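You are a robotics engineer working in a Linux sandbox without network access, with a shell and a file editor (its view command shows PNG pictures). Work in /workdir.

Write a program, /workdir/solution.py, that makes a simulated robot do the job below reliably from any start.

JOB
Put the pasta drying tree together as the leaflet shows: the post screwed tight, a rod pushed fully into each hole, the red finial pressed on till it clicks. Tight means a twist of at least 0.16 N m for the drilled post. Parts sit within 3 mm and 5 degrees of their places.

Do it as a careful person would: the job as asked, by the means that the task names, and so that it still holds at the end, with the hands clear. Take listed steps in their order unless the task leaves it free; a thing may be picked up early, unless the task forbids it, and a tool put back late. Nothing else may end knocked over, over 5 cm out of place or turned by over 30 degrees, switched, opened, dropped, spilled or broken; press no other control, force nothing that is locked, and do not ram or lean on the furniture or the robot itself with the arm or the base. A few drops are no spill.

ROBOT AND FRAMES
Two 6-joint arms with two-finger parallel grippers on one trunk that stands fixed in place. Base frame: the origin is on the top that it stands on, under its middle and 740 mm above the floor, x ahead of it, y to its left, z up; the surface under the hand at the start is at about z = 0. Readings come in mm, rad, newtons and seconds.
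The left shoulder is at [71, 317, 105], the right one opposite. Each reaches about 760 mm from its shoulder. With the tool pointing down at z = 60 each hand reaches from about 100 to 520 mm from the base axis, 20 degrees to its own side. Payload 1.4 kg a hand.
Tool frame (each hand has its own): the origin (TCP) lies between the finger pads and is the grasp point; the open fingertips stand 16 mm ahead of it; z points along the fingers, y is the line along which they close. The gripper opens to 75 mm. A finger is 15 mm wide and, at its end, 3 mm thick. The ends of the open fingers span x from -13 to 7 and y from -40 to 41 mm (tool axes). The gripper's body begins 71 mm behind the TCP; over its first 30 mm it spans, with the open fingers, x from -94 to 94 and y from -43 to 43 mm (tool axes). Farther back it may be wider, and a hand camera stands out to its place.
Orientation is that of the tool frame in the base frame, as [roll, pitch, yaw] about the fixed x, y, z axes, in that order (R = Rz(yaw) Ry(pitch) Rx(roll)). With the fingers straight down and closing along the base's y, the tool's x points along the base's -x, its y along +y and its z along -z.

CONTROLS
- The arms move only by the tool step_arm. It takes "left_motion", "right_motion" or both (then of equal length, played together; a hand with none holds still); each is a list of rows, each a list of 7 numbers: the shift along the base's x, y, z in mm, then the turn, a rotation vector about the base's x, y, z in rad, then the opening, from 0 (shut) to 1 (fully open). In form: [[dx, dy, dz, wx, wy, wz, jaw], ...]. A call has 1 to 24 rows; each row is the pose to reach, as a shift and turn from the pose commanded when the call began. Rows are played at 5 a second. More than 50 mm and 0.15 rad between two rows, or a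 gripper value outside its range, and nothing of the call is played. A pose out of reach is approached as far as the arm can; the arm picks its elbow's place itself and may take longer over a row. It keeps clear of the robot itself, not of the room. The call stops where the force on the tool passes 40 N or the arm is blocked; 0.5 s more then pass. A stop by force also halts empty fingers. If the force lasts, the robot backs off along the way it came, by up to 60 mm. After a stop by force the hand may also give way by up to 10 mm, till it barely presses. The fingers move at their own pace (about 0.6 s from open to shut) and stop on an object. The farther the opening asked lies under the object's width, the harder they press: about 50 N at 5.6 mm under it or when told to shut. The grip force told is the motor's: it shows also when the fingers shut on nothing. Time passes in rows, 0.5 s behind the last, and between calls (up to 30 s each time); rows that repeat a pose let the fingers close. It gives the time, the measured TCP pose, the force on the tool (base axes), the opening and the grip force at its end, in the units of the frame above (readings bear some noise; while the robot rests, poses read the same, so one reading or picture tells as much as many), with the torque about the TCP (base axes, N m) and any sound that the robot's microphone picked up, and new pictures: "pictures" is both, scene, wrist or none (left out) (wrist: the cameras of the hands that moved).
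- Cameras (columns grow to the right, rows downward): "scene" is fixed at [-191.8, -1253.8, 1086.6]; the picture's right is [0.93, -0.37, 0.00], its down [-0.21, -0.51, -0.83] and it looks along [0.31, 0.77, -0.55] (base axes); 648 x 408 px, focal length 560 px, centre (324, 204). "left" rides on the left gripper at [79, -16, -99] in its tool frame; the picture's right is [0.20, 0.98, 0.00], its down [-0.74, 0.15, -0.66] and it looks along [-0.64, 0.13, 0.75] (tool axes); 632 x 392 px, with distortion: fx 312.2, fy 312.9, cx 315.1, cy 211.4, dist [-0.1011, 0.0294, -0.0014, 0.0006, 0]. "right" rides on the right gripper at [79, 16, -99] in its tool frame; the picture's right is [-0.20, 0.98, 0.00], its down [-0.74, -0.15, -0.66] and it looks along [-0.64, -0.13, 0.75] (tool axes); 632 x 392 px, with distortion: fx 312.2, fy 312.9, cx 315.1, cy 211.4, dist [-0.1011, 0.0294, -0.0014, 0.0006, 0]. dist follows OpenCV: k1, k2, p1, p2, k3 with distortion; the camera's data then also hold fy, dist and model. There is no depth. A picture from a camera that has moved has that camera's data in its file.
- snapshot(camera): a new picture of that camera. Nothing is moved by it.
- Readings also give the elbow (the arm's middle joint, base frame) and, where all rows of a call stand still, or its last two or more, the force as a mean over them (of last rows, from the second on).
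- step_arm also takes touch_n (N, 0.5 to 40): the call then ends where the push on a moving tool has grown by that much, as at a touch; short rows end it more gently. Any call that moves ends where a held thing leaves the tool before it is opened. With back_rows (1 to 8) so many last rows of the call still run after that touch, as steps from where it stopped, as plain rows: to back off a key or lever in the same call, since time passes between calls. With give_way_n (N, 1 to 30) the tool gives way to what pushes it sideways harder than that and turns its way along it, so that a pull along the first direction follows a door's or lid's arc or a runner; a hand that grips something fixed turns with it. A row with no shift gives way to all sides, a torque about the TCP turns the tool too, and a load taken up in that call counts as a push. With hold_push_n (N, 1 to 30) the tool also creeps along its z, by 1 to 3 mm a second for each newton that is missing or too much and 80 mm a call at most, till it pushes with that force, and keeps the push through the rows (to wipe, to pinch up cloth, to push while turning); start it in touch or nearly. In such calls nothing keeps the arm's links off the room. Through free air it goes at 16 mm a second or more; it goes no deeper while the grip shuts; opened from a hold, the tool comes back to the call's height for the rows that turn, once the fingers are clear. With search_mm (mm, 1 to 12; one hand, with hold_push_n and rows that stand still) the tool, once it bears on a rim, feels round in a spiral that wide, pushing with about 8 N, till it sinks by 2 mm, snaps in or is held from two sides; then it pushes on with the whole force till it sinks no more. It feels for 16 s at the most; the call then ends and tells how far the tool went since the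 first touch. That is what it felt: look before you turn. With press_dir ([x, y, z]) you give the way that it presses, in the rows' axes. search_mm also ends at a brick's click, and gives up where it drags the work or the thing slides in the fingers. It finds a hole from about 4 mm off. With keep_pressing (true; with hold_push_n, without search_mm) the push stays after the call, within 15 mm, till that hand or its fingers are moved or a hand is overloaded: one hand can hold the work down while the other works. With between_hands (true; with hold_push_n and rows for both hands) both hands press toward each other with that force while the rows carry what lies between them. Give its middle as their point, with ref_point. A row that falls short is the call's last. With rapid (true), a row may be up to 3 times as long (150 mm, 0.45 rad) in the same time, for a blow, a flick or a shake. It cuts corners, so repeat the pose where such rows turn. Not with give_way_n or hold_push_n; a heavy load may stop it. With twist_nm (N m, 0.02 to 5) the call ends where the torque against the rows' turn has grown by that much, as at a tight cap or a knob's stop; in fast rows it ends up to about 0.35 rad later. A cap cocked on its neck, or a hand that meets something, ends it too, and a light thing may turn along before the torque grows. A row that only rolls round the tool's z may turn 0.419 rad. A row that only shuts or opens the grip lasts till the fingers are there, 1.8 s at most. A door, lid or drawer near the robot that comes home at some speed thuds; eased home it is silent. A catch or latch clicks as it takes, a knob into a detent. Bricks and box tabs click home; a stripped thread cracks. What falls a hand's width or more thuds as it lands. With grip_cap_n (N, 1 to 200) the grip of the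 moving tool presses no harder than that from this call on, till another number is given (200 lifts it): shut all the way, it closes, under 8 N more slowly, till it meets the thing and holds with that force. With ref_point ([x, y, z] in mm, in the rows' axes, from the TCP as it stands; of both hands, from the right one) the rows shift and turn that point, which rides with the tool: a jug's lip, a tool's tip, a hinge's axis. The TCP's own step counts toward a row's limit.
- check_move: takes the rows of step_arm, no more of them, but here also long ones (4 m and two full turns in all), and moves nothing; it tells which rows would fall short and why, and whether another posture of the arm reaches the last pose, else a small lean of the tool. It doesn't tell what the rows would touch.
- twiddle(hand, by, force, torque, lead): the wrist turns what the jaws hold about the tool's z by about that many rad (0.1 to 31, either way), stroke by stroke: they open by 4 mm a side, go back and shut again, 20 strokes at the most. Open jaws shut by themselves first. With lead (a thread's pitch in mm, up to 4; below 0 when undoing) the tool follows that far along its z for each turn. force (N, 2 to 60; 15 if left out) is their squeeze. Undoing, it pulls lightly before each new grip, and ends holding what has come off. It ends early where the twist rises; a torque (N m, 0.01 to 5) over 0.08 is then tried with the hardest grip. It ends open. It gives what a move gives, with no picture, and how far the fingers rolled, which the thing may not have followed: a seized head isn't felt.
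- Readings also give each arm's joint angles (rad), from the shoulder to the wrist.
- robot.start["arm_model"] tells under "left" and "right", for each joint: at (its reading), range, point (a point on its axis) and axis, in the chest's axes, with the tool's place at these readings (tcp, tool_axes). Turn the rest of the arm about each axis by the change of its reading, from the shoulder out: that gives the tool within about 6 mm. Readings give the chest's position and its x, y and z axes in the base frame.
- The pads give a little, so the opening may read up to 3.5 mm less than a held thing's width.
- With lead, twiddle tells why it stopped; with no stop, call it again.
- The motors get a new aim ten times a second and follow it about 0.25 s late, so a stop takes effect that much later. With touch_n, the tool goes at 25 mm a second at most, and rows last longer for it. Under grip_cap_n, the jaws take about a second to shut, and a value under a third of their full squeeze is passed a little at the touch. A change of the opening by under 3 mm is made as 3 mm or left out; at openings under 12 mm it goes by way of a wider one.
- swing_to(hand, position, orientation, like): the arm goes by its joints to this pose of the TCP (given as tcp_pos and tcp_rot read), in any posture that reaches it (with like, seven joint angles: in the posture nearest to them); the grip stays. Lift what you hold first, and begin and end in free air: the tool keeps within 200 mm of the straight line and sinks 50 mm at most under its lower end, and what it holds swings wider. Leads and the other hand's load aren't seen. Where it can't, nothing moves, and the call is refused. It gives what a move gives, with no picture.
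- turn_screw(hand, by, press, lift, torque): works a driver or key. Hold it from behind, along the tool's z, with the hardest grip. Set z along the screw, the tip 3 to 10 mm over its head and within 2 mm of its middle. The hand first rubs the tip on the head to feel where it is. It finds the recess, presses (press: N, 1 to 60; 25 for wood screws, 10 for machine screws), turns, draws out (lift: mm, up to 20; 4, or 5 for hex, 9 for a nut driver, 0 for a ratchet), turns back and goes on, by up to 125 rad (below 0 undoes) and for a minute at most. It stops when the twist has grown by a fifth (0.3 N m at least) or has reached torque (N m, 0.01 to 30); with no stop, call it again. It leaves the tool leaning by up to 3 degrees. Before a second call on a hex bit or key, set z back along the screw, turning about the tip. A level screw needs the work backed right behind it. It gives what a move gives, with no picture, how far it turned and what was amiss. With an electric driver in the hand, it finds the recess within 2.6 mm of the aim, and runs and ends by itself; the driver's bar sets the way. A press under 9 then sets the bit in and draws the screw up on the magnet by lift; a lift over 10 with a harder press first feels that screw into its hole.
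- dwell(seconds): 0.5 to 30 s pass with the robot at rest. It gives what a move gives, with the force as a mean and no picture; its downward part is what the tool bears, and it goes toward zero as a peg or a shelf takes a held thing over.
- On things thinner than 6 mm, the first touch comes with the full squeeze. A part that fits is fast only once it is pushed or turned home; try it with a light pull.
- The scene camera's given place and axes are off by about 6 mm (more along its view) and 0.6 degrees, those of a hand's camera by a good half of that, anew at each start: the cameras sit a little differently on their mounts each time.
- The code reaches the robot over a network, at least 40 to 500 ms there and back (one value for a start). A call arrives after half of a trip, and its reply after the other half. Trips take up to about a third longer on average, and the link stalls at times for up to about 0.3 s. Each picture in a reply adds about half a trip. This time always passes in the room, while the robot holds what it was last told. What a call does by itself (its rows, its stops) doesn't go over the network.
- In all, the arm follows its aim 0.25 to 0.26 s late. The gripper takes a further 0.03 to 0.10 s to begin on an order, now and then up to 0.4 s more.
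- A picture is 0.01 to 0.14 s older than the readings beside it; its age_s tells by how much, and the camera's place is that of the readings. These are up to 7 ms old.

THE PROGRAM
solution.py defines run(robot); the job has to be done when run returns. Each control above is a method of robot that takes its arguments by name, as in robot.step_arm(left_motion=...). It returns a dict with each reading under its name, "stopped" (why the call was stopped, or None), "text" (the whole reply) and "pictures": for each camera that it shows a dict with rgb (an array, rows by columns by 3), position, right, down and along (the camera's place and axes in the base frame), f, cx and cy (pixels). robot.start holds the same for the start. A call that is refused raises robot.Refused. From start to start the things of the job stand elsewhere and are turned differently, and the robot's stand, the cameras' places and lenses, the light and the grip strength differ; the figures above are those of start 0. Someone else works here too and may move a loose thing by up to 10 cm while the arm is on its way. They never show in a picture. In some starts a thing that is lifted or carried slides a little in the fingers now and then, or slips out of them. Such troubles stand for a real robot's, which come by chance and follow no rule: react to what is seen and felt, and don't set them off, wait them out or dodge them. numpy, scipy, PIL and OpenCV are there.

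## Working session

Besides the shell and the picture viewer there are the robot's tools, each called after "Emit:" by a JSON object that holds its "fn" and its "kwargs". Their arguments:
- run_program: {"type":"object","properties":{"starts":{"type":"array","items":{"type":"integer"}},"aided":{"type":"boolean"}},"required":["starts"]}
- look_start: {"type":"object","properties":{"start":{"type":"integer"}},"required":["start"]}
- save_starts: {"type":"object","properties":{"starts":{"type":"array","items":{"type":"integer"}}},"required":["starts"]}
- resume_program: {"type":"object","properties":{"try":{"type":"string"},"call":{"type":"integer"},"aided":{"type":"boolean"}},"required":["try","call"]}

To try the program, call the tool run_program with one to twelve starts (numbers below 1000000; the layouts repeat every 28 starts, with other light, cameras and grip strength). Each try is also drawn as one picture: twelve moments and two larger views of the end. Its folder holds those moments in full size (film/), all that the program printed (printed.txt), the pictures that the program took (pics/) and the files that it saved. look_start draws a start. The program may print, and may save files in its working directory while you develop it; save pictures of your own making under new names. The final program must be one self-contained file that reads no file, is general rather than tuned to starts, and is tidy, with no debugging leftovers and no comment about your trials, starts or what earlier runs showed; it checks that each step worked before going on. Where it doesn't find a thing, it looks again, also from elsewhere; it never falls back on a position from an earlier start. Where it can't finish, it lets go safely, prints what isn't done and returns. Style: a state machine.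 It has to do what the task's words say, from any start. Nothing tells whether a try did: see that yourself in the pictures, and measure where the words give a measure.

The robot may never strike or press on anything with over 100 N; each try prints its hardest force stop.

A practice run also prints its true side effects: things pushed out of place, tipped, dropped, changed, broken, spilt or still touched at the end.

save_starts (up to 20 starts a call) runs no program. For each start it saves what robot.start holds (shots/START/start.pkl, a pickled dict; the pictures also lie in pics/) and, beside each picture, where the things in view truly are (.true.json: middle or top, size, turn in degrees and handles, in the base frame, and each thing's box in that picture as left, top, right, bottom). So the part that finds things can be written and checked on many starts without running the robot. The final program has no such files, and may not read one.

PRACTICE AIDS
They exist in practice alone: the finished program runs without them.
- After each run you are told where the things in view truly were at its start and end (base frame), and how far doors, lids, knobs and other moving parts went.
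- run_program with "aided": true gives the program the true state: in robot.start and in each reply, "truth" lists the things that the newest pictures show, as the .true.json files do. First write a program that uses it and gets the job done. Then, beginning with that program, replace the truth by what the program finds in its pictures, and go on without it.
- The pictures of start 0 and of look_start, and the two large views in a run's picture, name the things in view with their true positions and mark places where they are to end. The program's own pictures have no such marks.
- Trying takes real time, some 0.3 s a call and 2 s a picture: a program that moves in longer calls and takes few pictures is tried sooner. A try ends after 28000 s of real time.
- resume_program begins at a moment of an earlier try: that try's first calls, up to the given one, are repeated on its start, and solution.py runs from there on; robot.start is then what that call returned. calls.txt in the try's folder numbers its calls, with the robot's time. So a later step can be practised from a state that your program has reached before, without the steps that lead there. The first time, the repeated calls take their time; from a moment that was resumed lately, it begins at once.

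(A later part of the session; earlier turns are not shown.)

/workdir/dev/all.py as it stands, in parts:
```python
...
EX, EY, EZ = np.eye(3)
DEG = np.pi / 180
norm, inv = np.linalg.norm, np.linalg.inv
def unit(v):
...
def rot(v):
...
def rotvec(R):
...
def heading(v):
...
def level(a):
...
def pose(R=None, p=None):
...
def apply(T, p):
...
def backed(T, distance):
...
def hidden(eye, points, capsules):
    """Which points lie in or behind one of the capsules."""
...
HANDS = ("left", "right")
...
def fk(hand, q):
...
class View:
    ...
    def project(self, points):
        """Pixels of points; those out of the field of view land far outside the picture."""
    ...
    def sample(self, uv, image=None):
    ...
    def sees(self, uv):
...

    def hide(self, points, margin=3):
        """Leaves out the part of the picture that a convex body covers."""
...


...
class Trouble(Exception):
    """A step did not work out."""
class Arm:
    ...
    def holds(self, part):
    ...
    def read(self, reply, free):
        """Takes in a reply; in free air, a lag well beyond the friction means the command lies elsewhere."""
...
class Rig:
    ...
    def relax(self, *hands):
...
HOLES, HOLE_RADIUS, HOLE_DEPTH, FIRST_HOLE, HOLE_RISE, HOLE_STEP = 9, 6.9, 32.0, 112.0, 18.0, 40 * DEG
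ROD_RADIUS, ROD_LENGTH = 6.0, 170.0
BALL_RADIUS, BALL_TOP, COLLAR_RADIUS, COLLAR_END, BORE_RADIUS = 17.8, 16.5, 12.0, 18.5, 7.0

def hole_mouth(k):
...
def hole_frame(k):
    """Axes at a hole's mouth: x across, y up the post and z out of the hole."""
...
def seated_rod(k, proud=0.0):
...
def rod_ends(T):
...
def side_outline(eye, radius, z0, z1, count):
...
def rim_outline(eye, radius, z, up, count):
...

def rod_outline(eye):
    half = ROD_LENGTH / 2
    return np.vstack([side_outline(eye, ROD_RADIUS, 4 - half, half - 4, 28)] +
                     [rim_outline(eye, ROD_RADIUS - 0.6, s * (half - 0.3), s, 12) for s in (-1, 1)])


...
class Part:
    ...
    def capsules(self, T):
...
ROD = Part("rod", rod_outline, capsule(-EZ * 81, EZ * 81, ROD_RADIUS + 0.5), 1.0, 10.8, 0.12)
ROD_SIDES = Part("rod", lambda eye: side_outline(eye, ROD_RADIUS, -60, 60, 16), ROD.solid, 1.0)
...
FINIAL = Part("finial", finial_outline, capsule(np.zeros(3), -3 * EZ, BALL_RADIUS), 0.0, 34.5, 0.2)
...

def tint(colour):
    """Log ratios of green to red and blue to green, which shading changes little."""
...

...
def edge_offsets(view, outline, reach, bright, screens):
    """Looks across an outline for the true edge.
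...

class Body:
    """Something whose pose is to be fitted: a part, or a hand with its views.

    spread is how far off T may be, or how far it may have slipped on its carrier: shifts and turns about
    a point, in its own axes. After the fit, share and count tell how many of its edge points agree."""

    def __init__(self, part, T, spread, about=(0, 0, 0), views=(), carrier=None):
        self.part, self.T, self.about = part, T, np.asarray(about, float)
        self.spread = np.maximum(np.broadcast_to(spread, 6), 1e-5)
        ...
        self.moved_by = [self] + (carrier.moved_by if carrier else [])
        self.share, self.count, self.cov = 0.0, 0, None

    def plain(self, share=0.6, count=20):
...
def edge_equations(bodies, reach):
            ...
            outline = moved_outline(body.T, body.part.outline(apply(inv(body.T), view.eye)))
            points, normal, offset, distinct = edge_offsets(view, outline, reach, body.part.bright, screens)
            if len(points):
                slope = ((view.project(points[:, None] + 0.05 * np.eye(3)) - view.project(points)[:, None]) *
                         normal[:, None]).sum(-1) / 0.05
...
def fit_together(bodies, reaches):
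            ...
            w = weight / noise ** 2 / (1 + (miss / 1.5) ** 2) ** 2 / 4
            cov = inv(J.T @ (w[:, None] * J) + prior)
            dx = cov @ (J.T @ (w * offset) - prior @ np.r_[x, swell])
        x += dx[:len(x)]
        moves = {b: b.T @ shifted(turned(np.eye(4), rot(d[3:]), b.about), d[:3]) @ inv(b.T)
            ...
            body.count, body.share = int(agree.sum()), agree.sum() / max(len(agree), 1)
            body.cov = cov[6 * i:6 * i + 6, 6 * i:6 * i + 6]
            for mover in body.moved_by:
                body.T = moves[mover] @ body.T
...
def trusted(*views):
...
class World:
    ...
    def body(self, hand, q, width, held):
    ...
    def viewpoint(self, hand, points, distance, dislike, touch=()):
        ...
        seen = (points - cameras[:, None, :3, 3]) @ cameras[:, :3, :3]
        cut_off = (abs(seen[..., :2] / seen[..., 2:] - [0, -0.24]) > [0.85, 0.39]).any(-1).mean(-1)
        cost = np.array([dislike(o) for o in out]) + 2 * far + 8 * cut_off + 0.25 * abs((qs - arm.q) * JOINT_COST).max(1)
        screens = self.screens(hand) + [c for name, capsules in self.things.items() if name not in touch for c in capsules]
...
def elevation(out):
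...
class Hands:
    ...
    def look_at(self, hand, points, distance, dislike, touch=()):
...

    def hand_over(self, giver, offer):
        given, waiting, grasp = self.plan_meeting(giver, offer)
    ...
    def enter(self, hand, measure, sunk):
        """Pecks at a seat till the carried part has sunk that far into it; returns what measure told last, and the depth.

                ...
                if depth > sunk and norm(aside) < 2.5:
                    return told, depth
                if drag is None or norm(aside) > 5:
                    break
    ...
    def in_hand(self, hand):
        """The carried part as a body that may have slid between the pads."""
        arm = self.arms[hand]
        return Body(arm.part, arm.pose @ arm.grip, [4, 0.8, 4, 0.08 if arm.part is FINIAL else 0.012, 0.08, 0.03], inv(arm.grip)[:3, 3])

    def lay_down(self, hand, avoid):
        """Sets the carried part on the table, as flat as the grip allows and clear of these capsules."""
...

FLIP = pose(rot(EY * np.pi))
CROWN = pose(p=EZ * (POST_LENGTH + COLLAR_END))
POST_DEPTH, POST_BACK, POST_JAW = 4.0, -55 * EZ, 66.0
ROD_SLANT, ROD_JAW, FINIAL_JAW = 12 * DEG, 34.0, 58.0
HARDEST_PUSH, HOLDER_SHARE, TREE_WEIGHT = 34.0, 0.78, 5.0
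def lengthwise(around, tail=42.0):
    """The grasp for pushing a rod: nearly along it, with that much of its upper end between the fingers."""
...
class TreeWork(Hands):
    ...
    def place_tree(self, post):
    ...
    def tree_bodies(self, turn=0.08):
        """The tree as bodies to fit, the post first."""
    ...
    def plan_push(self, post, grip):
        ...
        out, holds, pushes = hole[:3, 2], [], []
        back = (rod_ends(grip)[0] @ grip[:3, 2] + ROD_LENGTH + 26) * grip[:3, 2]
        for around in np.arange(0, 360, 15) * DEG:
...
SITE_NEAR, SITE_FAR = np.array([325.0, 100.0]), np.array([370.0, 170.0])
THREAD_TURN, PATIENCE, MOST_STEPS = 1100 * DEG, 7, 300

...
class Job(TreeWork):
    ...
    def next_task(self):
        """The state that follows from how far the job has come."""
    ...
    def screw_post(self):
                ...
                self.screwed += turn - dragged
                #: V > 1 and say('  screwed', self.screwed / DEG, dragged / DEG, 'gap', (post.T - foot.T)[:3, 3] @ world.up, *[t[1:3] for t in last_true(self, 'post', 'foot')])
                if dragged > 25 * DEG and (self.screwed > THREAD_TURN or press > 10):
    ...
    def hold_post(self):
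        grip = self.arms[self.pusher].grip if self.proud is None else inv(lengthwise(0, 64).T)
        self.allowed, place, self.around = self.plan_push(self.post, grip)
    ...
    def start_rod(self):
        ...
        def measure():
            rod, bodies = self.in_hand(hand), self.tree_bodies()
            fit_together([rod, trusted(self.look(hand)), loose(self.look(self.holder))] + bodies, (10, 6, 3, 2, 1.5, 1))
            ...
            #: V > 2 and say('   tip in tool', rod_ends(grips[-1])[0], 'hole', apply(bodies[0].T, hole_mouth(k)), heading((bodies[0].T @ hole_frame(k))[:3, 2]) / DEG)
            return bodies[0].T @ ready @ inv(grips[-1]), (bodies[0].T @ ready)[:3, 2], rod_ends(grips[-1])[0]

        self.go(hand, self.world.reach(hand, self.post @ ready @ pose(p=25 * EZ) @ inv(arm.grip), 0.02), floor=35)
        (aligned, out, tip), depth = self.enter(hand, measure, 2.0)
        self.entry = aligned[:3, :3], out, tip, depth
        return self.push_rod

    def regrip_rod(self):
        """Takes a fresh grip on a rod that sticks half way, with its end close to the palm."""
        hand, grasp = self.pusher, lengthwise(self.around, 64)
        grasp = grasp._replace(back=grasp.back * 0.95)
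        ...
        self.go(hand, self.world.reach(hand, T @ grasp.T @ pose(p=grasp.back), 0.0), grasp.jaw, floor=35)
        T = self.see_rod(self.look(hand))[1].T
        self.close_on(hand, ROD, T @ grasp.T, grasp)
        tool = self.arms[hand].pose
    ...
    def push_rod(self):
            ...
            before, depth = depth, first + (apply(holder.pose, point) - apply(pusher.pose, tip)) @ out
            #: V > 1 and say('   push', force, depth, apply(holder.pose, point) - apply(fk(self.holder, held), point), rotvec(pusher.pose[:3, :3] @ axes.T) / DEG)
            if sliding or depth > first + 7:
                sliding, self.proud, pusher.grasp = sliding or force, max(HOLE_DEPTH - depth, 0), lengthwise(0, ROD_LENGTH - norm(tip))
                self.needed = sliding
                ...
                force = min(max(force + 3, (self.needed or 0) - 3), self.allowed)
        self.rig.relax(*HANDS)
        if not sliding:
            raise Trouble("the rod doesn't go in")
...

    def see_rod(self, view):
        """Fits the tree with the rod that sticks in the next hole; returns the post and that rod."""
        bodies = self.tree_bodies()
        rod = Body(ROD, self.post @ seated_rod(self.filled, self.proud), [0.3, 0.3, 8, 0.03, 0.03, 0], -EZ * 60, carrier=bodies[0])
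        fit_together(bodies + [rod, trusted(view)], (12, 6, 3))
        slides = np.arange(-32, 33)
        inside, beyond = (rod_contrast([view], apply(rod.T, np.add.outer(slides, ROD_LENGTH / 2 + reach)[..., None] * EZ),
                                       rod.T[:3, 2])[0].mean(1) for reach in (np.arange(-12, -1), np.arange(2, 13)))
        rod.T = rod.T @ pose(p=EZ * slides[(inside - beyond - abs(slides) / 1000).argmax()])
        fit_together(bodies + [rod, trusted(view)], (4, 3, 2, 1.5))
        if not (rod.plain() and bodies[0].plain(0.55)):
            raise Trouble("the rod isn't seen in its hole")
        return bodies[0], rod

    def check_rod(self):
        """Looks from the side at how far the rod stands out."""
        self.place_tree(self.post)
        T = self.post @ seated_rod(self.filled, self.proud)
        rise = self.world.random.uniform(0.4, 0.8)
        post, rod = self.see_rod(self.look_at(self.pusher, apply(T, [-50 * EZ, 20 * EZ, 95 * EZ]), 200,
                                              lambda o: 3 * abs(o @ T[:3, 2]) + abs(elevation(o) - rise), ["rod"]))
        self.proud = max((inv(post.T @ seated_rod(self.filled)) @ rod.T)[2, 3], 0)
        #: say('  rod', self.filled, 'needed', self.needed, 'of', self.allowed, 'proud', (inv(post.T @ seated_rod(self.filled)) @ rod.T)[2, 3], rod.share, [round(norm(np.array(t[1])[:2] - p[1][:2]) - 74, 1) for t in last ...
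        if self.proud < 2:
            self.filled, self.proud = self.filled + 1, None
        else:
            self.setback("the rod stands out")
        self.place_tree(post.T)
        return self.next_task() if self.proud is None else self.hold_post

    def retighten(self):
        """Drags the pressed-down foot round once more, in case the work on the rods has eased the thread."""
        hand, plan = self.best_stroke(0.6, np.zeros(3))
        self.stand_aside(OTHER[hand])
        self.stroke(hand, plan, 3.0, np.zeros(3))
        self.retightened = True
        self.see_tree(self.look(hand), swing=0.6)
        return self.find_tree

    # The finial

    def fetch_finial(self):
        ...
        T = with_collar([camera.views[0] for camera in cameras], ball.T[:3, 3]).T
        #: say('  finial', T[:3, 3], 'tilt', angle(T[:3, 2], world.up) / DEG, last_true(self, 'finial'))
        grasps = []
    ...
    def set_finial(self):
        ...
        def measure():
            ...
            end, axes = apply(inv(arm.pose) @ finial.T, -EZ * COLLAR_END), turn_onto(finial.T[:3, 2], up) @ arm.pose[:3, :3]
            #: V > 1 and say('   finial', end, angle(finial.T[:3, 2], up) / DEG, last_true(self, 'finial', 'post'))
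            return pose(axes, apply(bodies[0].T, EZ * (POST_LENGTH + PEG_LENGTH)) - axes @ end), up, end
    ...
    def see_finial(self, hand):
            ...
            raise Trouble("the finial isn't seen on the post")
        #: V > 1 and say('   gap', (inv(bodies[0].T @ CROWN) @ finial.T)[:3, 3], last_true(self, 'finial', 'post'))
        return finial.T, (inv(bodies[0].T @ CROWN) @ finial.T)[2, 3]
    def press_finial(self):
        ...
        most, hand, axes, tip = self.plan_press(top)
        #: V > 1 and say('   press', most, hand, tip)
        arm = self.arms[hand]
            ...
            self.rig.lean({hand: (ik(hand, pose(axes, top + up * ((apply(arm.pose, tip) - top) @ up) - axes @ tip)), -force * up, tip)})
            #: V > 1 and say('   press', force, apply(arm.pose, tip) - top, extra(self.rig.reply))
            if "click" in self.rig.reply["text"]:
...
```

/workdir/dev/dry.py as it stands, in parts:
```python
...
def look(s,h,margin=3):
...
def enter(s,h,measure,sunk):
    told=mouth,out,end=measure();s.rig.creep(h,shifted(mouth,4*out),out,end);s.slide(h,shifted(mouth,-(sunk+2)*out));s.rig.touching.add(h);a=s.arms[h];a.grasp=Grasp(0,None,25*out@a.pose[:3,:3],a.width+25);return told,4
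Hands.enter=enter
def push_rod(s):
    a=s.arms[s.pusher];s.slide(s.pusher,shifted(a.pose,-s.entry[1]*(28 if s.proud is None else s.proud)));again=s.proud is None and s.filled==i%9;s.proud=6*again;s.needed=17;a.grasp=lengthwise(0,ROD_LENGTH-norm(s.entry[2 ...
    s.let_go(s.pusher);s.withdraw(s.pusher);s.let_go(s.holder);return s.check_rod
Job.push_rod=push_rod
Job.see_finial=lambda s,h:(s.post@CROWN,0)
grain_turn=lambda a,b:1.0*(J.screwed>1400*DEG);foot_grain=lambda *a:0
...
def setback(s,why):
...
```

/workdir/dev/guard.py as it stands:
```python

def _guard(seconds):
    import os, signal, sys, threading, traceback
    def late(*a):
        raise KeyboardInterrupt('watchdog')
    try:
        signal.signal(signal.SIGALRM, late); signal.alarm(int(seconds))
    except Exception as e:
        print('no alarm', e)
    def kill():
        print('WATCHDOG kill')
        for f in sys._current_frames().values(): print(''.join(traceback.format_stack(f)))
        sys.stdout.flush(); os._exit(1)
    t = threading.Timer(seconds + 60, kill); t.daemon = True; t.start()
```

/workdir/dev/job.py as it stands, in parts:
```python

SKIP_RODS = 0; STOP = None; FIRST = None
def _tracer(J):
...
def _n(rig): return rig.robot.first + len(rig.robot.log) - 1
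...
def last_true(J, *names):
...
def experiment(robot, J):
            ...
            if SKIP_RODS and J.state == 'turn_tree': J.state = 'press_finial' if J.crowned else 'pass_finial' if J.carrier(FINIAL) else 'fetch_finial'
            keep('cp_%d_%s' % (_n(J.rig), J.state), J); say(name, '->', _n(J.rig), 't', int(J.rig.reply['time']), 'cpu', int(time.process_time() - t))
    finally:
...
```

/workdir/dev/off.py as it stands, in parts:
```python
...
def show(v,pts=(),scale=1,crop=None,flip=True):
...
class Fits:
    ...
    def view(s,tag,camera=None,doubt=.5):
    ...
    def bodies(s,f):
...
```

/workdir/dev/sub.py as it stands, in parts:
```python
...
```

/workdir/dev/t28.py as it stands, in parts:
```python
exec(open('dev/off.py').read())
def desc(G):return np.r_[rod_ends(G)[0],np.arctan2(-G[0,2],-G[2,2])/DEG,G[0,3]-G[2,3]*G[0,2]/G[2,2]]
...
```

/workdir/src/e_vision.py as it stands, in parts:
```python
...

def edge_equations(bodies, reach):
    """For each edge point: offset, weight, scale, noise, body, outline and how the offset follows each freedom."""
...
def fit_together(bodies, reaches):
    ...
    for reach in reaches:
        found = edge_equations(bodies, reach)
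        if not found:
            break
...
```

View /tmp/pf.png

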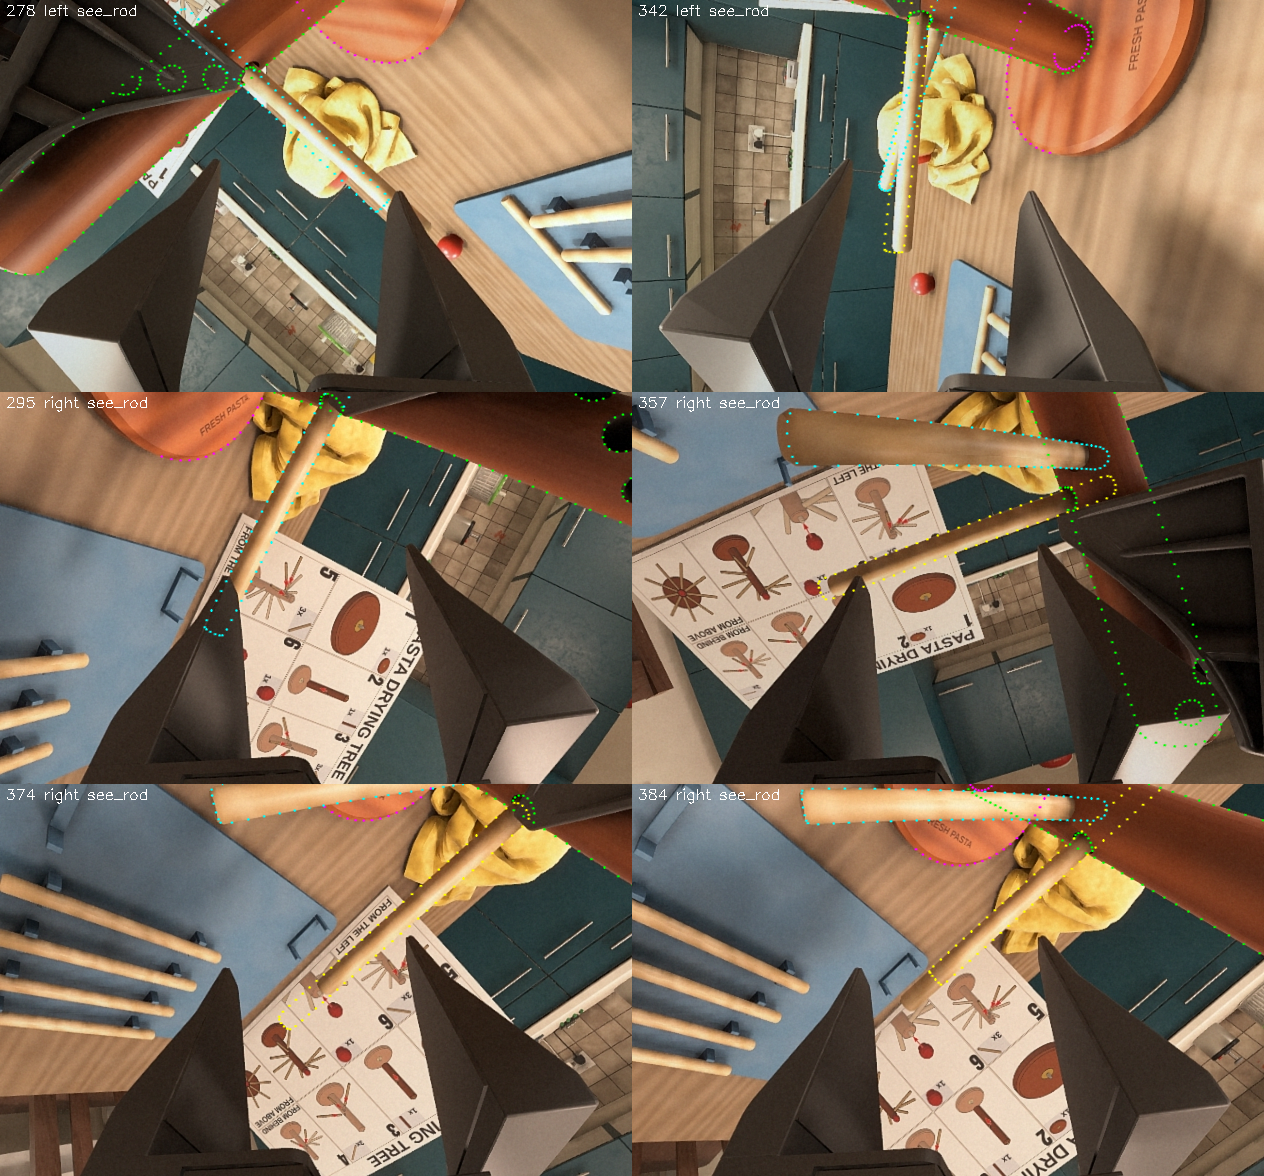

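```bash
cd /workdir && cp -r src /tmp/src_0400 && sed -n '/^def paleness/,/^def rod_streaks/p;/^def rod_from_streak/,/^def find_ball/p' src/e_vision.py && grep -n "ROD\b" src/[e-i]*.py | grep -v "capsules\|weight" | cut -c1-170
```

```text
def paleness(colour):
    light = np.log(colour + 15)
    return light[..., 1] + 0.3 * (light[..., 0] - light[..., 2])


def rod_streaks(view):
def rod_from_streak(view, ends, views):
    views = nearest_views(views, np.linspace(*ends, 7), 8)
    heights = np.array([(a, b) for a in range(2, 45, 3) for b in range(2, 45, 3) if abs(a - b) < 28], float)
    options = view.eye + (ends - view.eye) * ((heights - view.eye[2]) / (ends[:, 2] - view.eye[2]))[..., None]
    ways = unit(options[:, 1] - options[:, 0])
    total, _ = rod_contrast(views, np.linspace(options[:, 0], options[:, 1], 14), ways)
    best = (total.sum(0) - 0.002 * (abs(heights - 18).sum(1) + abs(heights[:, 0] - heights[:, 1]))).argmax()
    T = pose(frame_along(ways[best]), options[best].mean(0))
    spread = [8, 8, 15, 0.1, 0.1, 0]
    rough = fit(views, ROD_SIDES, T, spread, (5, 3))
    if rough.share < 0.3:
        return None
    slides = np.arange(-200, 201, 2.5)
    total, count = rod_contrast(views, apply(rough.T, np.outer(slides, EZ)), rough.T[:3, 2])
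    gain = ndimage.uniform_filter1d((total - 0.07 * count) / np.maximum(count, 1), 68, mode="constant")
    found = fit(views, ROD, rough.T @ pose(p=EZ * slides[gain.argmax()]), spread, (5, 3, 2))
    axis = np.linspace(*rod_ends(found.T), 20)
    green, blue = (np.median(vote(views, axis, lambda c, i=i: tint(c)[..., i])) for i in (0, 1))
    beech = -0.42 < green < 0.05 and -0.65 < blue < -0.06
    return found if beech and gain.max() > 0.02 and found.share > 0.5 and found.count > 25 and -6 < axis[:, 2].min() < 45 else None


def same_rod(A, B):
    return np.median(norm(apply(inv(A), np.linspace(*rod_ends(B), 9))[:, :2], axis=1)) < 9 and abs(apply(inv(A), B[:3, 3])[2]) < 150


def find_rods(views, most=40):
    streaks = sorted(((score, i, ends) for i, v in enumerate(views) for score, ends in rod_streaks(v)), key=lambda s: -s[0])
    found = []
    for _, i, ends in streaks:
        line = np.linspace(ends.mean(0), ends.mean(0) + unit(views[i].eye - ends.mean(0)) * 90, 30) - \
            unit(views[i].eye - ends.mean(0)) * 35
        if found and capsule_gaps(line, [capsule(*rod_ends(f.T), 0) for f in found]).min() < 9:
            continue
        rod = rod_from_streak(views[i], ends, views)
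        if rod is not None:
            twins = [f for f in found if same_rod(f.T, rod.T)]
            found = [f for f in found if f not in twins] + [max(twins + [rod], key=lambda f: f.count * f.share)]
        most -= 1
        if not most:
            break
    return found


def find_ball(views):
src/e_vision.py:139:ROD = Part("rod", rod_outline, capsule(-EZ * 81, EZ * 81, ROD_RADIUS + 0.5), 1.0, 10.8, 0.12)
src/e_vision.py:140:ROD_SIDES = Part("rod", lambda eye: side_outline(eye, ROD_RADIUS, -60, 60, 16), ROD.solid, 1.0)
src/e_vision.py:479:    found = fit(views, ROD, rough.T @ pose(p=EZ * slides[gain.argmax()]), spread, (5, 3, 2))
src/h_tree.py:54:        rods = [Body(ROD, self.post @ seated_rod(k), [0.3, 0.3, 0.7, 0.008, 0.008, 0], -EZ * 60, carrier=post)
src/i_job.py:191:        return self.find_tree if strokes > 2 else self.pass_rod if self.carrier(ROD) else self.fetch_rod
src/i_job.py:203:            grasp = self.plan_pick(hand, ROD, T, grasps, self.neighbours())
src/i_job.py:211:        self.pick(hand, Body(ROD, T, [4, 1.5, 4, 0.01, 0.04, 0]), ROD, grasp)
src/i_job.py:216:        giver, random = self.carrier(ROD), self.world.random
src/i_job.py:219:            self.arms[giver].carry(ROD, grip @ FLIP if grip[2, 2] > 0 else grip)
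src/i_job.py:273:        self.close_on(hand, ROD, T @ grasp.T, grasp)
src/i_job.py:311:        rod = Body(ROD, self.post @ seated_rod(self.filled, self.proud), [0.3, 0.3, 8, 0.03, 0.03, 0], -EZ * 60, carrier=bodies[0])
```

```bash
cd /workdir && python3 - <<'E'
exec(open('dev/sub.py').read())
sub('e','''def rod_outline(eye):
    half = ROD_LENGTH / 2
    return np.vstack([side_outline(eye, ROD_RADIUS, 4 - half, half - 4, 28)] +
                     [rim_outline(eye, ROD_RADIUS - 0.6, s * (half - 0.3), s, 12) for s in (-1, 1)])
''','''def rod_outline(eye):
    return side_outline(eye, ROD_RADIUS, 4 - ROD_LENGTH / 2, ROD_LENGTH / 2 - 4, 28)
''','''class Body:
''','''def end_offsets(view, T, reach, screens):
    """Follows a rod towards its upper end, up to the first clear edge across it. Returns what edge_offsets does."""
    eye = apply(inv(T), view.eye)
    out = np.array([level(heading(eye) + np.pi * (eye[2] > ROD_LENGTH / 2) + a) for a in np.linspace(-0.7, 0.7, 9)])
    points, axis = apply(T, (ROD_RADIUS - 0.3) * out + (ROD_LENGTH / 2 - 0.3) * EZ), T[:3, 2]
    uv = view.project(points)
    seen = view.sees(uv) & ~hidden(view.eye, points - 10 * axis, screens)
    if seen.sum() < 5 or norm(unit(eye - EZ * ROD_LENGTH / 2)[:2]) < 0.25:
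        return points[:0], uv[:0], np.zeros(0), np.zeros(0)
    points, uv = points[seen], uv[seen]
    normal = unit(view.project(points + axis) - uv)
    span = max(3.0, reach * view.f[0] / max((points[0] - view.eye) @ view.camera[:3, 2], 30))
    steps = np.arange(-np.ceil(span) - 8, span + 4, 0.5)
    line = uv[:, None] + steps[:, None] * normal[:, None]
    shown = ndimage.minimum_filter1d(view.sees(line), 9, 1)
    slope = norm(ndimage.gaussian_filter(np.sqrt(view.sample(line) + 5), (0.7, 1.8, 0), order=(0, 1, 0), mode="nearest"), axis=-1)
    edge = (np.sqrt(slope) * shown).sum(0) / np.maximum(shown.sum(0), 5)
    clear = np.minimum(edge, CLEAR_EDGE + 0.2 * (edge - CLEAR_EDGE))
    score = clear - 0.9 * np.r_[np.full(7, np.inf), np.maximum.accumulate(clear)[:-7]] - 0.06 * (steps / span) ** 2
    score[(edge < ndimage.maximum_filter1d(edge, 9)) | (abs(steps) > span)] = -1
    best = score[1:-1].argmax() + 1
    a, b, c = edge[best - 1:best + 2]
    offset = steps[best] + 0.5 * np.clip((c - a) / max(2 * (2 * b - a - c), 1e-6), -1, 1)
    return points, normal, np.full(len(uv), offset), np.full(len(uv), np.clip(score[best] / 0.1, 0, 2))


class Body:
''','''            points, normal, offset, distinct = edge_offsets(view, outline, reach, body.part.bright, screens)
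            if len(points):
''','''            pinched = body.pinched and norm(view.eye - apply(body.T, body.about)) < 150
            pieces = [edge_offsets(view, outline, min(reach, 1.5) if pinched else reach, body.part.bright * (not pinched), screens)]
            pieces += [end_offsets(view, T, reach, screens) for T in (body.T, body.T @ FLIP) if body.part is ROD]
            for points, normal, offset, distinct in (piece for piece in pieces if len(piece[0])):
''','''def tint(colour):''','''CLEAR_EDGE = 0.5


def tint(colour):''','''        self.share, self.count, self.cov = 0.0, 0, None
''','''        self.share, self.count, self.cov, self.pinched = 0.0, 0, None, False
''','''BALL_RADIUS, BALL_TOP, COLLAR''','''FLIP = pose(rot(EY * np.pi))
BALL_RADIUS, BALL_TOP, COLLAR''')
sub('h','FLIP = pose(rot(EY * np.pi))\n','')
E
cat > dev/t30.py <<'E'
exec(open('dev/off.py').read())
ims=[]
for run in sys.argv[1:]:
    S=Fits(run);last=-99;done=set()
    for f in S.F:
        if f['who'] not in('measure','see_rod','hand_over','pick') or not any(p[0]=='rod' for p in f['pre']):continue
        if run.endswith('t3') and f['n']>260 and f['n']%5:continue
        B=S.bodies(f);rod=[b for b in B if b.part is ROD][-1 if f['who']=='see_rod' else 0]
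        for v in [v for b in B for v in b.views][:1 if f['who']=='measure' else 2]:
            if v.tag in done:continue
            done.add(v.tag)
            for T in (rod.T,rod.T@FLIP)[:1 if f['who']=='see_rod' else 2]:
                if f['who']=='measure' and T is rod.T and f['n']-last<9:continue
                if f['who']=='see_rod':T=T@pose(p=EZ*10)
                p,n,o,d=end_offsets(v,T,22 if f['who']=='see_rod' else 10,v.screens)
                if not len(p):continue
                im=show(v,[v.project(p)+n*o[:,None],p[[0,-1]]],1.5,(p.mean(0),100),False);cv2.putText(im,'%d %s %.1f'%(f['n'],f['who'][0],d[0]),(2,97),0,.35,(255,255,255),1);ims.append(im)
        if f['who']=='measure':last=f['n']
while len(ims)%13:ims.append(ims[0]*0)
cv2.imwrite('/tmp/pf.png',np.vstack([np.hstack(ims[i:i+13]) for i in range(0,len(ims),13)]))
E
python3 dev/t30.py 029_start{3,8,12}
```

```text
(no output)
```

View /tmp/pf.png

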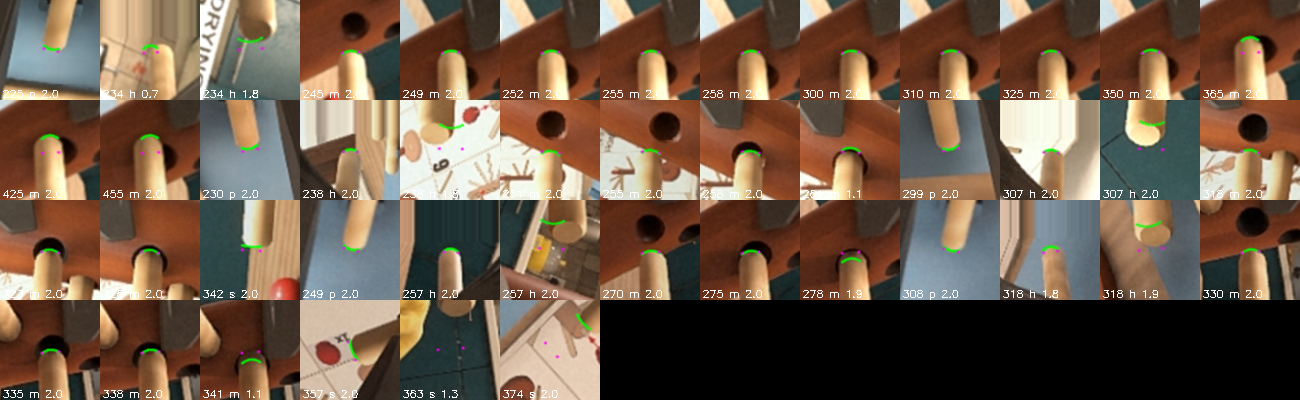

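```bash
cd /workdir && python3 - <<'E'
import re
s=open('src/e_vision.py').read()
a=s.index('def end_offsets');b=s.index('class Body:')
s=s[:a]+'''def end_offsets(view, T, reach, screens):
    """Follows a rod towards its upper end, up to the first clear edge across it. Returns what edge_offsets does."""
    eye, axis = apply(inv(T), view.eye) - EZ * ROD_LENGTH / 2, T[:3, 2]
    out = np.array([level(heading(eye) + a) for a in np.linspace(-0.7, 0.7, 9)])
    arcs = apply(T, (ROD_RADIUS - 0.3) * np.array([out, -out[::-1] if eye[2] > 0 else out]) + (ROD_LENGTH / 2 - 0.3) * EZ)
    arcs = arcs[:, view.sees(view.project(arcs[1])) & ~hidden(view.eye, arcs[1] - 3 * axis, screens)]
    points, uv = arcs[1], view.project(arcs)
    if len(points) < 5 or norm(unit(eye)[:2]) < 0.25:
        return points[:0], uv[0, :0], np.zeros(0), np.zeros(0)
    normal = unit(view.project(arcs + axis) - uv)
    span = max(3.0, reach * view.f[0] / max((points[0] - view.eye) @ view.camera[:3, 2], 30))
    steps = np.arange(-np.ceil(span) - 8, span + 4, 0.5)
    lines = uv[:, :, None] + steps[:, None] * normal[:, :, None]
    shown = ndimage.minimum_filter1d(view.sees(lines), 9, 2)
    slope = ndimage.gaussian_filter(np.sqrt(view.sample(lines) + 5), (0, 0.7, 1.8, 0), order=(0, 0, 1, 0), mode="nearest")
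    near, far = (np.sqrt(norm(slope, axis=-1)) * shown).sum(1) / np.maximum(shown.sum(1), 5)
    clear = np.minimum([near, far], 0.8 * CLEAR_EDGE + 0.2 * np.array([near, far]))
    score = [0.3, 0.7] @ clear - 0.9 * np.r_[np.full(7, np.inf), np.maximum.accumulate(clear[0])[:-7]] - 0.06 * (steps / span) ** 2
    score[(far < ndimage.maximum_filter1d(far, 9)) | (abs(steps) > span)] = -1
    best = score[1:-1].argmax() + 1
    a, b, c = far[best - 1:best + 2]
    offset = steps[best] + 0.5 * np.clip((c - a) / max(2 * (2 * b - a - c), 1e-6), -1, 1)
    return points, normal[1], np.full(len(points), offset), np.full(len(points), np.clip(score[best] / 0.1, 0, 2))


'''+s[b:]
open('src/e_vision.py','w').write(s)
exec(open('dev/sub.py').read())
sub('e','''def edge_equations(bodies, reach):''','''def edge_equations(bodies, reach, end_reach):''',
'''            pieces += [end_offsets(view, T, reach, screens) for T in (body.T, body.T @ FLIP) if body.part is ROD]
''','''            if body.part is ROD and end_reach:
                pieces += [end_offsets(view.unmasked() if pinched else view, T, end_reach, screens) for T in (body.T, body.T @ FLIP)]
''','''        found = edge_equations(bodies, reach)
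''','''        found = edge_equations(bodies, reach, min(reaches[0], 2.5 * reach) * (reach < reaches[0]))
''')
sub('b','''    def hide(self, points, margin=3):''','''    def unmasked(self):
        view = copy.copy(self)
        view.clear = np.ones_like(self.clear)
        return view

    def hide(self, points, margin=3):''')
E
python3 - <<'E'
import re
s=open('/workdir/dev/t30.py').read()
s=s.replace("        for v in [v for b in B","        if f['who']!='measure':fit_together(B,f['reaches'][:1])\n        for v in [v for b in B").replace("end_offsets(v,","end_offsets(v.unmasked() if f['who']=='measure' else v,").replace("f['n']>260 and f['n']%5","f['n']>250 and f['n'] not in(283,407)")
open('/workdir/dev/t30.py','w').write(s)
E
python3 dev/t30.py 029_start{3,8,12}
```

```text
(no output)
```

View /tmp/pf.png

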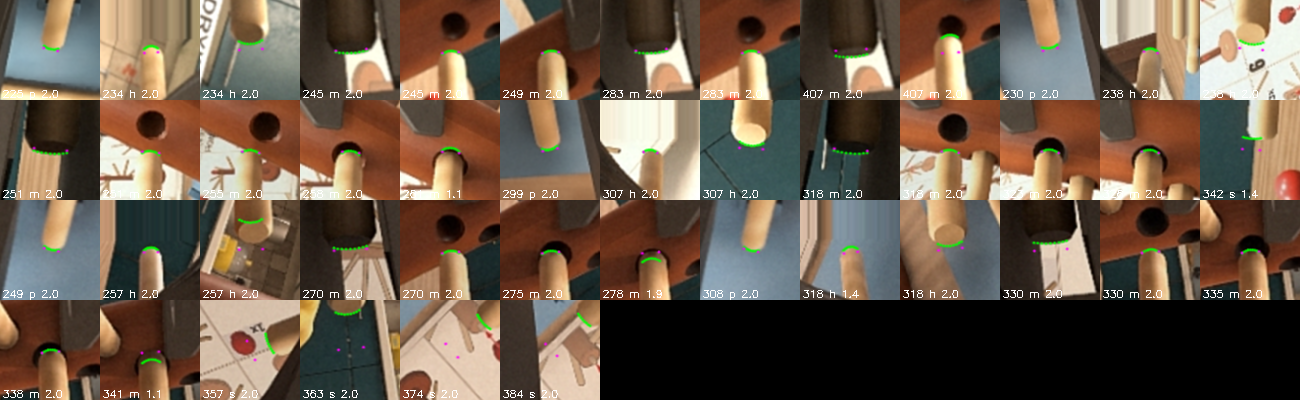

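```bash
cd /workdir && cat > dev/t31.py <<'E'
exec(open('dev/off.py').read())
for run in sys.argv[1:]:
    S=Fits(run)
    for f in S.F:
        if f['who']!='measure' or f['pre'][0][0]!='rod' or (run.endswith('29_start3') and f['n']>300 and f['n']!=407):continue
        out=[]
        for both in (0,1):
            B=S.bodies(f);B[0].pinched=True;P=S.VW[B[1].views[0].tag][1]
            fit_together(B[:2],(12,6,3,1.5));G=inv(P)@B[0].T;r=B[0]
            for c in B[1:3]:c.views[0].screens=c.views[0].screens+ROD.capsules(r.T)
            fit_together(B[1:] if both else B[1:2]+B[3:],f['reaches'])
            H=B[3].T@hole_frame(f['filled']);out+=[apply(inv(H),rod_ends(r.T)[0]),(r.T[:3,2]@H[:3,:2])/DEG,'%.2f/%d'%(B[3].share,B[3].count),B[4].count]
        print(run[9:],f['n'],rod_ends(G)[0],'%.2f/%d'%(r.share,r.count),*out)
E
python3 dev/t31.py 029_start{3,8,12} | sed 's/\. / /g; s/  */ /g'
```

```text
3 245 [ 20.3 0.2 124.5] 0.98/49 [ 3 -3.6 24.8] [-0.7 0.2] 1.00/77 22 [ 2.8 -3.7 24.7] [-1.1 0.2] 0.99/102 22
3 249 [ 20.4 0.1 124.3] 1.00/50 [-12.2 0.4 4.3] [2.1 0.6] 0.97/76 30 [-12.3 0.6 4.5] [2.2 0.6] 0.94/105 30
3 252 [ 20.4 0.2 124.3] 1.00/50 [-10.9 -0.2 3.5] [2.9 0.7] 0.97/75 28 [-11.2 -0.2 3.4] [2.2 0.7] 0.96/99 29
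3 255 [ 20.4 0.2 124.4] 0.98/49 [-8.8 -0.3 2.8] [2.2 0.9] 0.96/74 29 [-9 -0.4 2.7] [1.6 0.9] 0.96/98 29
3 258 [ 20.4 0.2 124.1] 1.00/50 [-9.1 -1.1 -1.2] [2.3 0.7] 0.97/75 28 [-9.1 -1.2 -1.2] [2 0.7] 0.97/100 28
3 283 [ 20.3 0.6 124.3] 0.92/46 [ 2.2 -0.8 25.3] [-0.9 -0.2] 1.00/78 23 [ 2.4 -0.8 25.3] [-0.5 -0.2] 0.96/108 23
3 287 [ 20.5 0.3 124.4] 1.00/50 [-0.7 -0.3 3.4] [0.8 0.1] 0.96/75 28 [-0.7 -0.2 3.6] [1 0.1] 0.92/104 29
3 291 [ 20.4 0.2 124.4] 0.98/49 [-5.5 -2.5 3 ] [1.8 0.6] 0.99/77 29 [-5.6 -2.3 3.2] [1.9 0.6] 0.95/107 30
3 294 [ 20.3 0.3 124.4] 0.98/49 [-5.4 -2.9 -0.9] [1.8 0.6] 0.96/74 30 [-5.4 -2.8 -0.8] [1.9 0.6] 0.92/102 30
3 297 [ 20.5 0.2 124.3] 0.98/49 [-4.5 -1.7 -1.5] [1.6 0.5] 0.96/72 29 [-4.4 -1.7 -1.5] [1.8 0.5] 0.93/102 29
3 300 [ 20.4 1.1 124.2] 1.00/50 [-4.6 -1.8 -1.4] [1.5 0.3] 0.96/72 29 [-4.6 -1.7 -1.3] [1.9 0.3] 0.93/102 29
3 407 [ 27.9 0.4 121.9] 0.78/40 [-5.4 0.4 26.2] [ 2.7 -1.1] 1.00/72 22 [-5.5 0.5 26.3] [ 2.8 -1.1] 0.96/101 22
8 251 [ 23.5 -0.2 125.3] 0.73/38 [-4 -1.4 27.8] [0.1 0.4] 0.97/69 20 [-4.3 -1.3 28.2] [-0.5 0.4] 0.90/117 22
8 255 [ 23.9 -0.4 125.3] 0.75/39 [-10.3 2.3 14.4] [ 2 -0.6] 0.99/69 22 [-10.7 2.3 14.5] [ 1.1 -0.6] 0.95/121 22
8 258 [ 23.5 -0.1 125.5] 0.81/42 [ 0.2 -0.8 3.9] [ 1.3 -0 ] 0.95/69 30 [ 0 -0.6 4.3] [ 0.5 -0 ] 0.89/119 30
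8 261 [ 24.8 -0.3 125.2] 0.81/42 [ 0.4 0.7 -4.2] [ 0.9 -0.2] 0.91/64 31 [ 0.1 0.6 -4.1] [-0.3 -0.2] 0.89/117 30
8 318 [ 22.6 0.7 124.2] 0.84/42 [-2 -0 28.8] [-0.5 0.3] 0.97/88 16 [-2.3 -0 28.9] [-0.8 0.3] 0.90/133 16
8 323 [ 22.8 -0.2 123.9] 0.80/41 [-1.3 0.2 3.8] [1.3 0 ] 0.96/85 19 [-1.6 0 3.8] [0.4 0 ] 0.88/130 19
8 326 [ 22.7 -0.1 124 ] 0.78/40 [-1.2 0.2 -3.1] [1.6 0.1] 0.94/85 21 [-1.6 -0.1 -3 ] [0.3 0 ] 0.90/133 20
12 270 [ 19.5 0.6 127.9] 0.98/50 [ 3.2 -0.7 26.5] [-0.3 -0.1] 1.00/76 21 [ 3.3 -0.9 26.4] [-0.2 -0.2] 0.99/100 22
12 275 [ 19.6 0.5 127.9] 0.96/49 [ 0.6 -1.7 2.3] [-0.2 0.4] 0.99/75 30 [ 0.8 -1.7 2.6] [0.4 0.3] 0.95/95 30
12 278 [ 16.3 0.1 128.3] 0.96/49 [ 3.5 -0.9 -3 ] [-0.8 1 ] 1.00/78 30 [ 3.6 -1.1 -3 ] [-0.5 0.9] 0.97/99 30
12 330 [ 17.6 0.3 125.7] 1.00/50 [ 6.4 -2.1 24.3] [-0.5 0.3] 1.00/92 18 [ 6.6 -2.2 24.2] [-0.3 0.3] 0.96/112 18
12 335 [ 17.6 0.3 125.9] 0.96/48 [ 1.9 -0.6 5.5] [-1.4 0.4] 0.97/89 20 [ 1.9 -0.6 5.5] [-1.3 0.4] 0.97/114 20
12 338 [ 17.6 0.2 125.9] 1.00/50 [-0.4 1.3 4 ] [-0.6 0.3] 0.98/89 20 [-0.4 1.3 4 ] [-0.6 0.2] 0.97/111 20
12 341 [ 13.4 -0.3 126.4] 1.00/49 [ 3.7 -0 -3 ] [-2.1 0.4] 0.99/92 21 [ 3.8 -0.1 -3.2] [-2.1 0.4] 0.97/114 21
```

```bash
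cd /workdir && python3 - <<'E'
exec(open('dev/sub.py').read())
def cut(f,a,b,new):
    import glob
    p=glob.glob(f'src/{f}_*.py')[0];s=open(p).read();i=s.index(a);j=s.index(b,i);open(p,'w').write(s[:i]+new+s[j:])
sub('e','''views=(), carrier=None):
        self.part, self.T, self.about = part, T, np.asarray(about, float)''','''views=(), carrier=None, pinched=False):
        self.part, self.T, self.about, self.pinched = part, T, np.asarray(about, float), pinched''',
'self.share, self.count, self.cov, self.pinched = 0.0, 0, None, False','self.share, self.count = 0.0, 0',
'''            body.cov = cov[6 * i:6 * i + 6, 6 * i:6 * i + 6]
''','','''            cov = inv(J.T @ (w[:, None] * J) + prior)
            dx = cov @ (J.T @ (w * offset) - prior @ np.r_[x, swell])
''','''            dx = np.linalg.solve(J.T @ (w[:, None] * J) + prior, J.T @ (w * offset) - prior @ np.r_[x, swell])
''','''    a point, in its own axes. After the fit,''','''    a point, in its own axes. A pinched rod's sides lie where the holding hand's camera expects them.
    After the fit,''')
cut('g','        return Body(arm.part, arm.pose @ arm.grip','    def lay_down','''        if not arm.holds(arm.part):
            raise Trouble(f"the {arm.part.name} has slipped out")
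        spread = [4, 0.8, 4, 0.08 if arm.part is FINIAL else 0.012, 0.08, 0.03]
        return Body(arm.part, arm.pose @ arm.grip, spread, inv(arm.grip)[:3, 3], pinched=arm.part is ROD)

''')
cut('i','''            rod, bodies = self.in_hand(hand), self.tree_bodies()''','''            return bodies[0].T @ ready''','''            view, rod, bodies = self.look(hand), self.in_hand(hand), self.tree_bodies(0.03)
            fit_together([rod, trusted(view)], (16, 7, 3, 1.5))
            if hand not in self.rig.touching:
                grips.append(inv(arm.pose) @ rod.T)
            view.screens += ROD.capsules(rod.T)
            fit_together(bodies + [trusted(view)], (10, 6, 3, 2, 1.5, 1))
            if not (rod.plain(0.5) and bodies[0].plain()):
                raise Trouble("rod and hole aren't seen together")
            #: V > 2 and say('   tip in tool', rod_ends(grips[-1])[0], 'hole', apply(bodies[0].T, hole_mouth(k)), heading((bodies[0].T @ hole_frame(k))[:3, 2]) / DEG)
''')
sub('i','''        (aligned, out, tip), depth = self.enter(hand, measure, 2.0)
        self.entry = aligned[:3, :3], out, tip, depth
''','''        aligned, out, tip = self.enter(hand, measure, FREE_DEPTH / 2)
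        self.entry = aligned[:3, :3], out, tip, FREE_DEPTH
''','THREAD_TURN, PATIENCE, MOST_STEPS = 1100 * DEG, 7, 300','THREAD_TURN, FREE_DEPTH, PATIENCE, MOST_STEPS = 1100 * DEG, 4.0, 7, 300',
'''        T = self.see_rod(self.look(hand))[1].T
''','''        T = self.see_rod(self.look(hand))[1] @ pose(p=self.proud * EZ)
''','''max(HOLE_DEPTH - depth, 0), lengthwise(0, ROD_LENGTH - norm(tip))''','''max(HOLE_DEPTH - depth, 0), lengthwise(0, LONG_TAIL)''',
'inv(lengthwise(0, 64).T)','inv(lengthwise(0, LONG_TAIL).T)','lengthwise(self.around, 64)','lengthwise(self.around, LONG_TAIL)',
'''            #: V > 1 and say('   push', force, depth, apply(holder.pose, point) - apply(fk(self.holder, held), point), rotvec(pusher.pose[:3, :3] @ axes.T) / DEG)
''','''            #: LOG.append('%.0f:%.0f' % (force, depth))
''','''        self.rig.relax(*HANDS)
''','''        #: say('  push', *LOG); LOG.clear()
        self.rig.relax(*HANDS)
''')
cut('i','    def see_rod(self, view):','    def retighten','''    def see_rod(self, view):
        """Fits the tree with the rod that sticks in the next hole.

        Returns the post's pose, the rod's as if it were home, and how far it stands out, if its end shows."""
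        bodies, halfway = self.tree_bodies(), 14.0
        rod = Body(ROD_SIDES, self.post @ seated_rod(self.filled, halfway), [0.3, 0.3, 0, 0.03, 0.03, 0], -EZ * 74, carrier=bodies[0])
        fit_together(bodies + [rod, trusted(view)], (12, 6, 3, 2, 1.5))
        if not bodies[0].plain(0.5):
            raise Trouble("the tree isn't where it was")
        screens = view.screens + [c for body in bodies for c in body.part.capsules(body.T)]
        points, normal, offset, distinct = end_offsets(view, rod.T, 20, screens)
        slides, proud = np.arange(-60, 61), None
        if rod.plain(0.4, 10) and (distinct > 0.5).any():
            moves = (view.project(points[0] + np.outer(slides, rod.T[:3, 2])) - view.project(points[0])) @ normal[0]
            proud = halfway + np.interp(offset[0], moves, slides)
        return bodies[0].T, backed(rod.T, halfway), proud

    def check_rod(self):
        """Looks from the side at how far the rod stands out, till two looks, or one and the push, agree on whether it is home."""
        self.place_tree(self.post)
        T = self.post @ seated_rod(self.filled, self.proud)
        told = [self.proud]
        for rise in (0.9, 0.4, 1.3, 0.7, 1.1):
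            view = self.look_at(self.pusher, apply(T, np.outer([-80, 75, 90, 105], EZ)), 200,
                                lambda o: 3 * abs(o @ T[:3, 2]) + 1.5 * abs(elevation(o) - rise), ["rod", "post"])
            post, _, proud = self.see_rod(view)
            told += [] if proud is None or proud < -3.5 else [proud]
            home = np.array(told) < 2.2
            if max(home.sum(), (~home).sum()) > 1:
                break
        else:
            raise Trouble("the rod isn't seen in its hole")
        #: say('  rod', _n(self.rig), self.filled, 'needed', self.needed, 'of', self.allowed, 'proud', np.array(told), rise, [round(norm(np.array(t[1])[:2] - p[1][:2]) - 74, 1) for t in last_true(self, 'rod') for p in last_true(self, 'post') if abs(t[1][2] - 136 - 18 * self.filled) < 8])
        if home.sum() > 1:
            self.filled, self.proud = self.filled + 1, None
        else:
            self.proud = np.median(told)
            self.setback("the rod stands out")
        self.place_tree(post)
        return self.next_task() if self.proud is None else self.hold_post

''')
sub('g','''returns what measure told last, and the depth.''','returns what measure told last.','return told, depth\n','return told\n')
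sub('h','ROD_SLANT, ROD_JAW, FINIAL_JAW = 12 * DEG, 34.0, 58.0','ROD_SLANT, LONG_TAIL, ROD_JAW, FINIAL_JAW = 12 * DEG, 64.0, 34.0, 58.0',
'back = (rod_ends(grip)[0] @ grip[:3, 2] + ROD_LENGTH + 26) * grip[:3, 2]','back = (LONG_TAIL + 26) * grip[:3, 2]')
sub('f','''        cut_off = (abs(seen[..., :2] / seen[..., 2:] - [0, -0.24]) > [0.85, 0.39]).any(-1).mean(-1)
        cost = np.array([dislike(o) for o in out]) + 2 * far + 8 * cut_off + 0.25''','''        x, y = abs(seen[..., 0] / seen[..., 2]), seen[..., 1] / seen[..., 2]
        cut_off, behind_fingers = (x > 0.85) | (abs(y + 0.24) > 0.39), (x > 0.17) & (y > -0.2)
        cost = np.maximum(8 * cut_off, 3 * behind_fingers).mean(-1)
        cost += np.array([dislike(o) for o in out]) + 2 * far + 0.25''')
s=open('dev/sub.py').read()
if 'def cut' not in s: open('dev/sub.py','a').write('''
def cut(f,a,b,new):
    import glob
    p=glob.glob(f'/workdir/src/{f}_*.py')[0];s=open(p).read();i=s.index(a);j=s.index(b,i);open(p,'w').write(s[:i]+new+s[j:])
''')
E
sed -i 's/^SKIP_RODS = 0;/LOG = []; SKIP_RODS = 0;/' dev/job.py; sed -i 's/return told,4/return told/; s/lengthwise(0,ROD_LENGTH-norm(s.entry\[2\]))/lengthwise(0,LONG_TAIL)/' dev/dry.py
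sed -i 's/^Job.see_finial=/Job.see_rod=lambda s,v:(s.post,s.post@seated_rod(s.filled),s.proud);Job.see_finial=/' dev/dry.py
grep -n "\.cov\|say('  *grain" src/*.py; ./dry 3 8
```

```text
src/e_vision.py:393:    #: say('  grain', turns[np.argmax(alike)], max(alike), alike[20], (before != 0).mean())
1 The tree is put together.
1 3 done [28, 28, 28, 27, 27, 27, 27, 27, 27, 28] pass 1 find 2 sim 1200 cpu 43
1 The tree is put together.
1 8 done [28, 28, 28, 28, 28, 28, 28, 28, 29, 29] pass 2 find 2 sim 1294 cpu 49
```

```bash
cd /workdir && python3 - <<'E'
exec(open('dev/sub.py').read())
sub('e',"#: say('  grain',","#: max(alike) < 0.6 and say('  grain',")
sub('i',"#: V > 1 and say('  screwed'","#: (V > 1 or dragged > 0.2) and say('  screwed'","#: V > 1 and say('   finial'","#: say('   finial'","#: V > 1 and say('   gap'","#: say('   gap'",
"#: V > 1 and say('   press', most","#: say('   press', most","#: V > 1 and say('   press', force","#: say('   press', force")
s=open('dev/job.py').read()
s=s.replace("say(name, '->', _n(J.rig), 't', int(J.rig.reply['time']), 'cpu', int(time.process_time() - t))","say('>', name, _n(J.rig), 't%d' % J.rig.reply['time'], 'r%d' % (time.time() - robot.t0))")
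open('dev/job.py','w').write(s)
E
cat > o <<'E'
#!/bin/bash
# o [run] : compact log; state lines are folded
cd /workdir; n=${1:-$(ls runs | tail -1 | cut -d_ -f1)}
for r in runs/${n}*; do echo "== $r"; (grep -v "Warning\|^  \|^Trouble" $r/printed.txt | head -30; cat $r/out.txt) 2>/dev/null | sed 's/\. / /g; s/\.0\b//g; s/  */ /g; s/np.float64//g; s/\[ /[/g; s/ \]/]/g' | tr -d "'," | awk '/^>/{last=$0; if($2=="check_rod"||$2=="screw_post"||$2=="survey")print; next} /^ off/{o=o" "$3$4","$5":"$7; k=$2; next} {if(o!=""){print " off" k o; o=""} print} END{print o; print last}' | cut -c1-${W:-260}; done; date
E
sed -i 's/\$3\$4","\$5/$3","$4","$5/' o
python3 build.py dev/job.py 4200 'STOP=lambda J:sum(J.setbacks.values())>=6 or max(J.setbacks.values(),default=0)>=3' V=1
```

```text
(no output)
```

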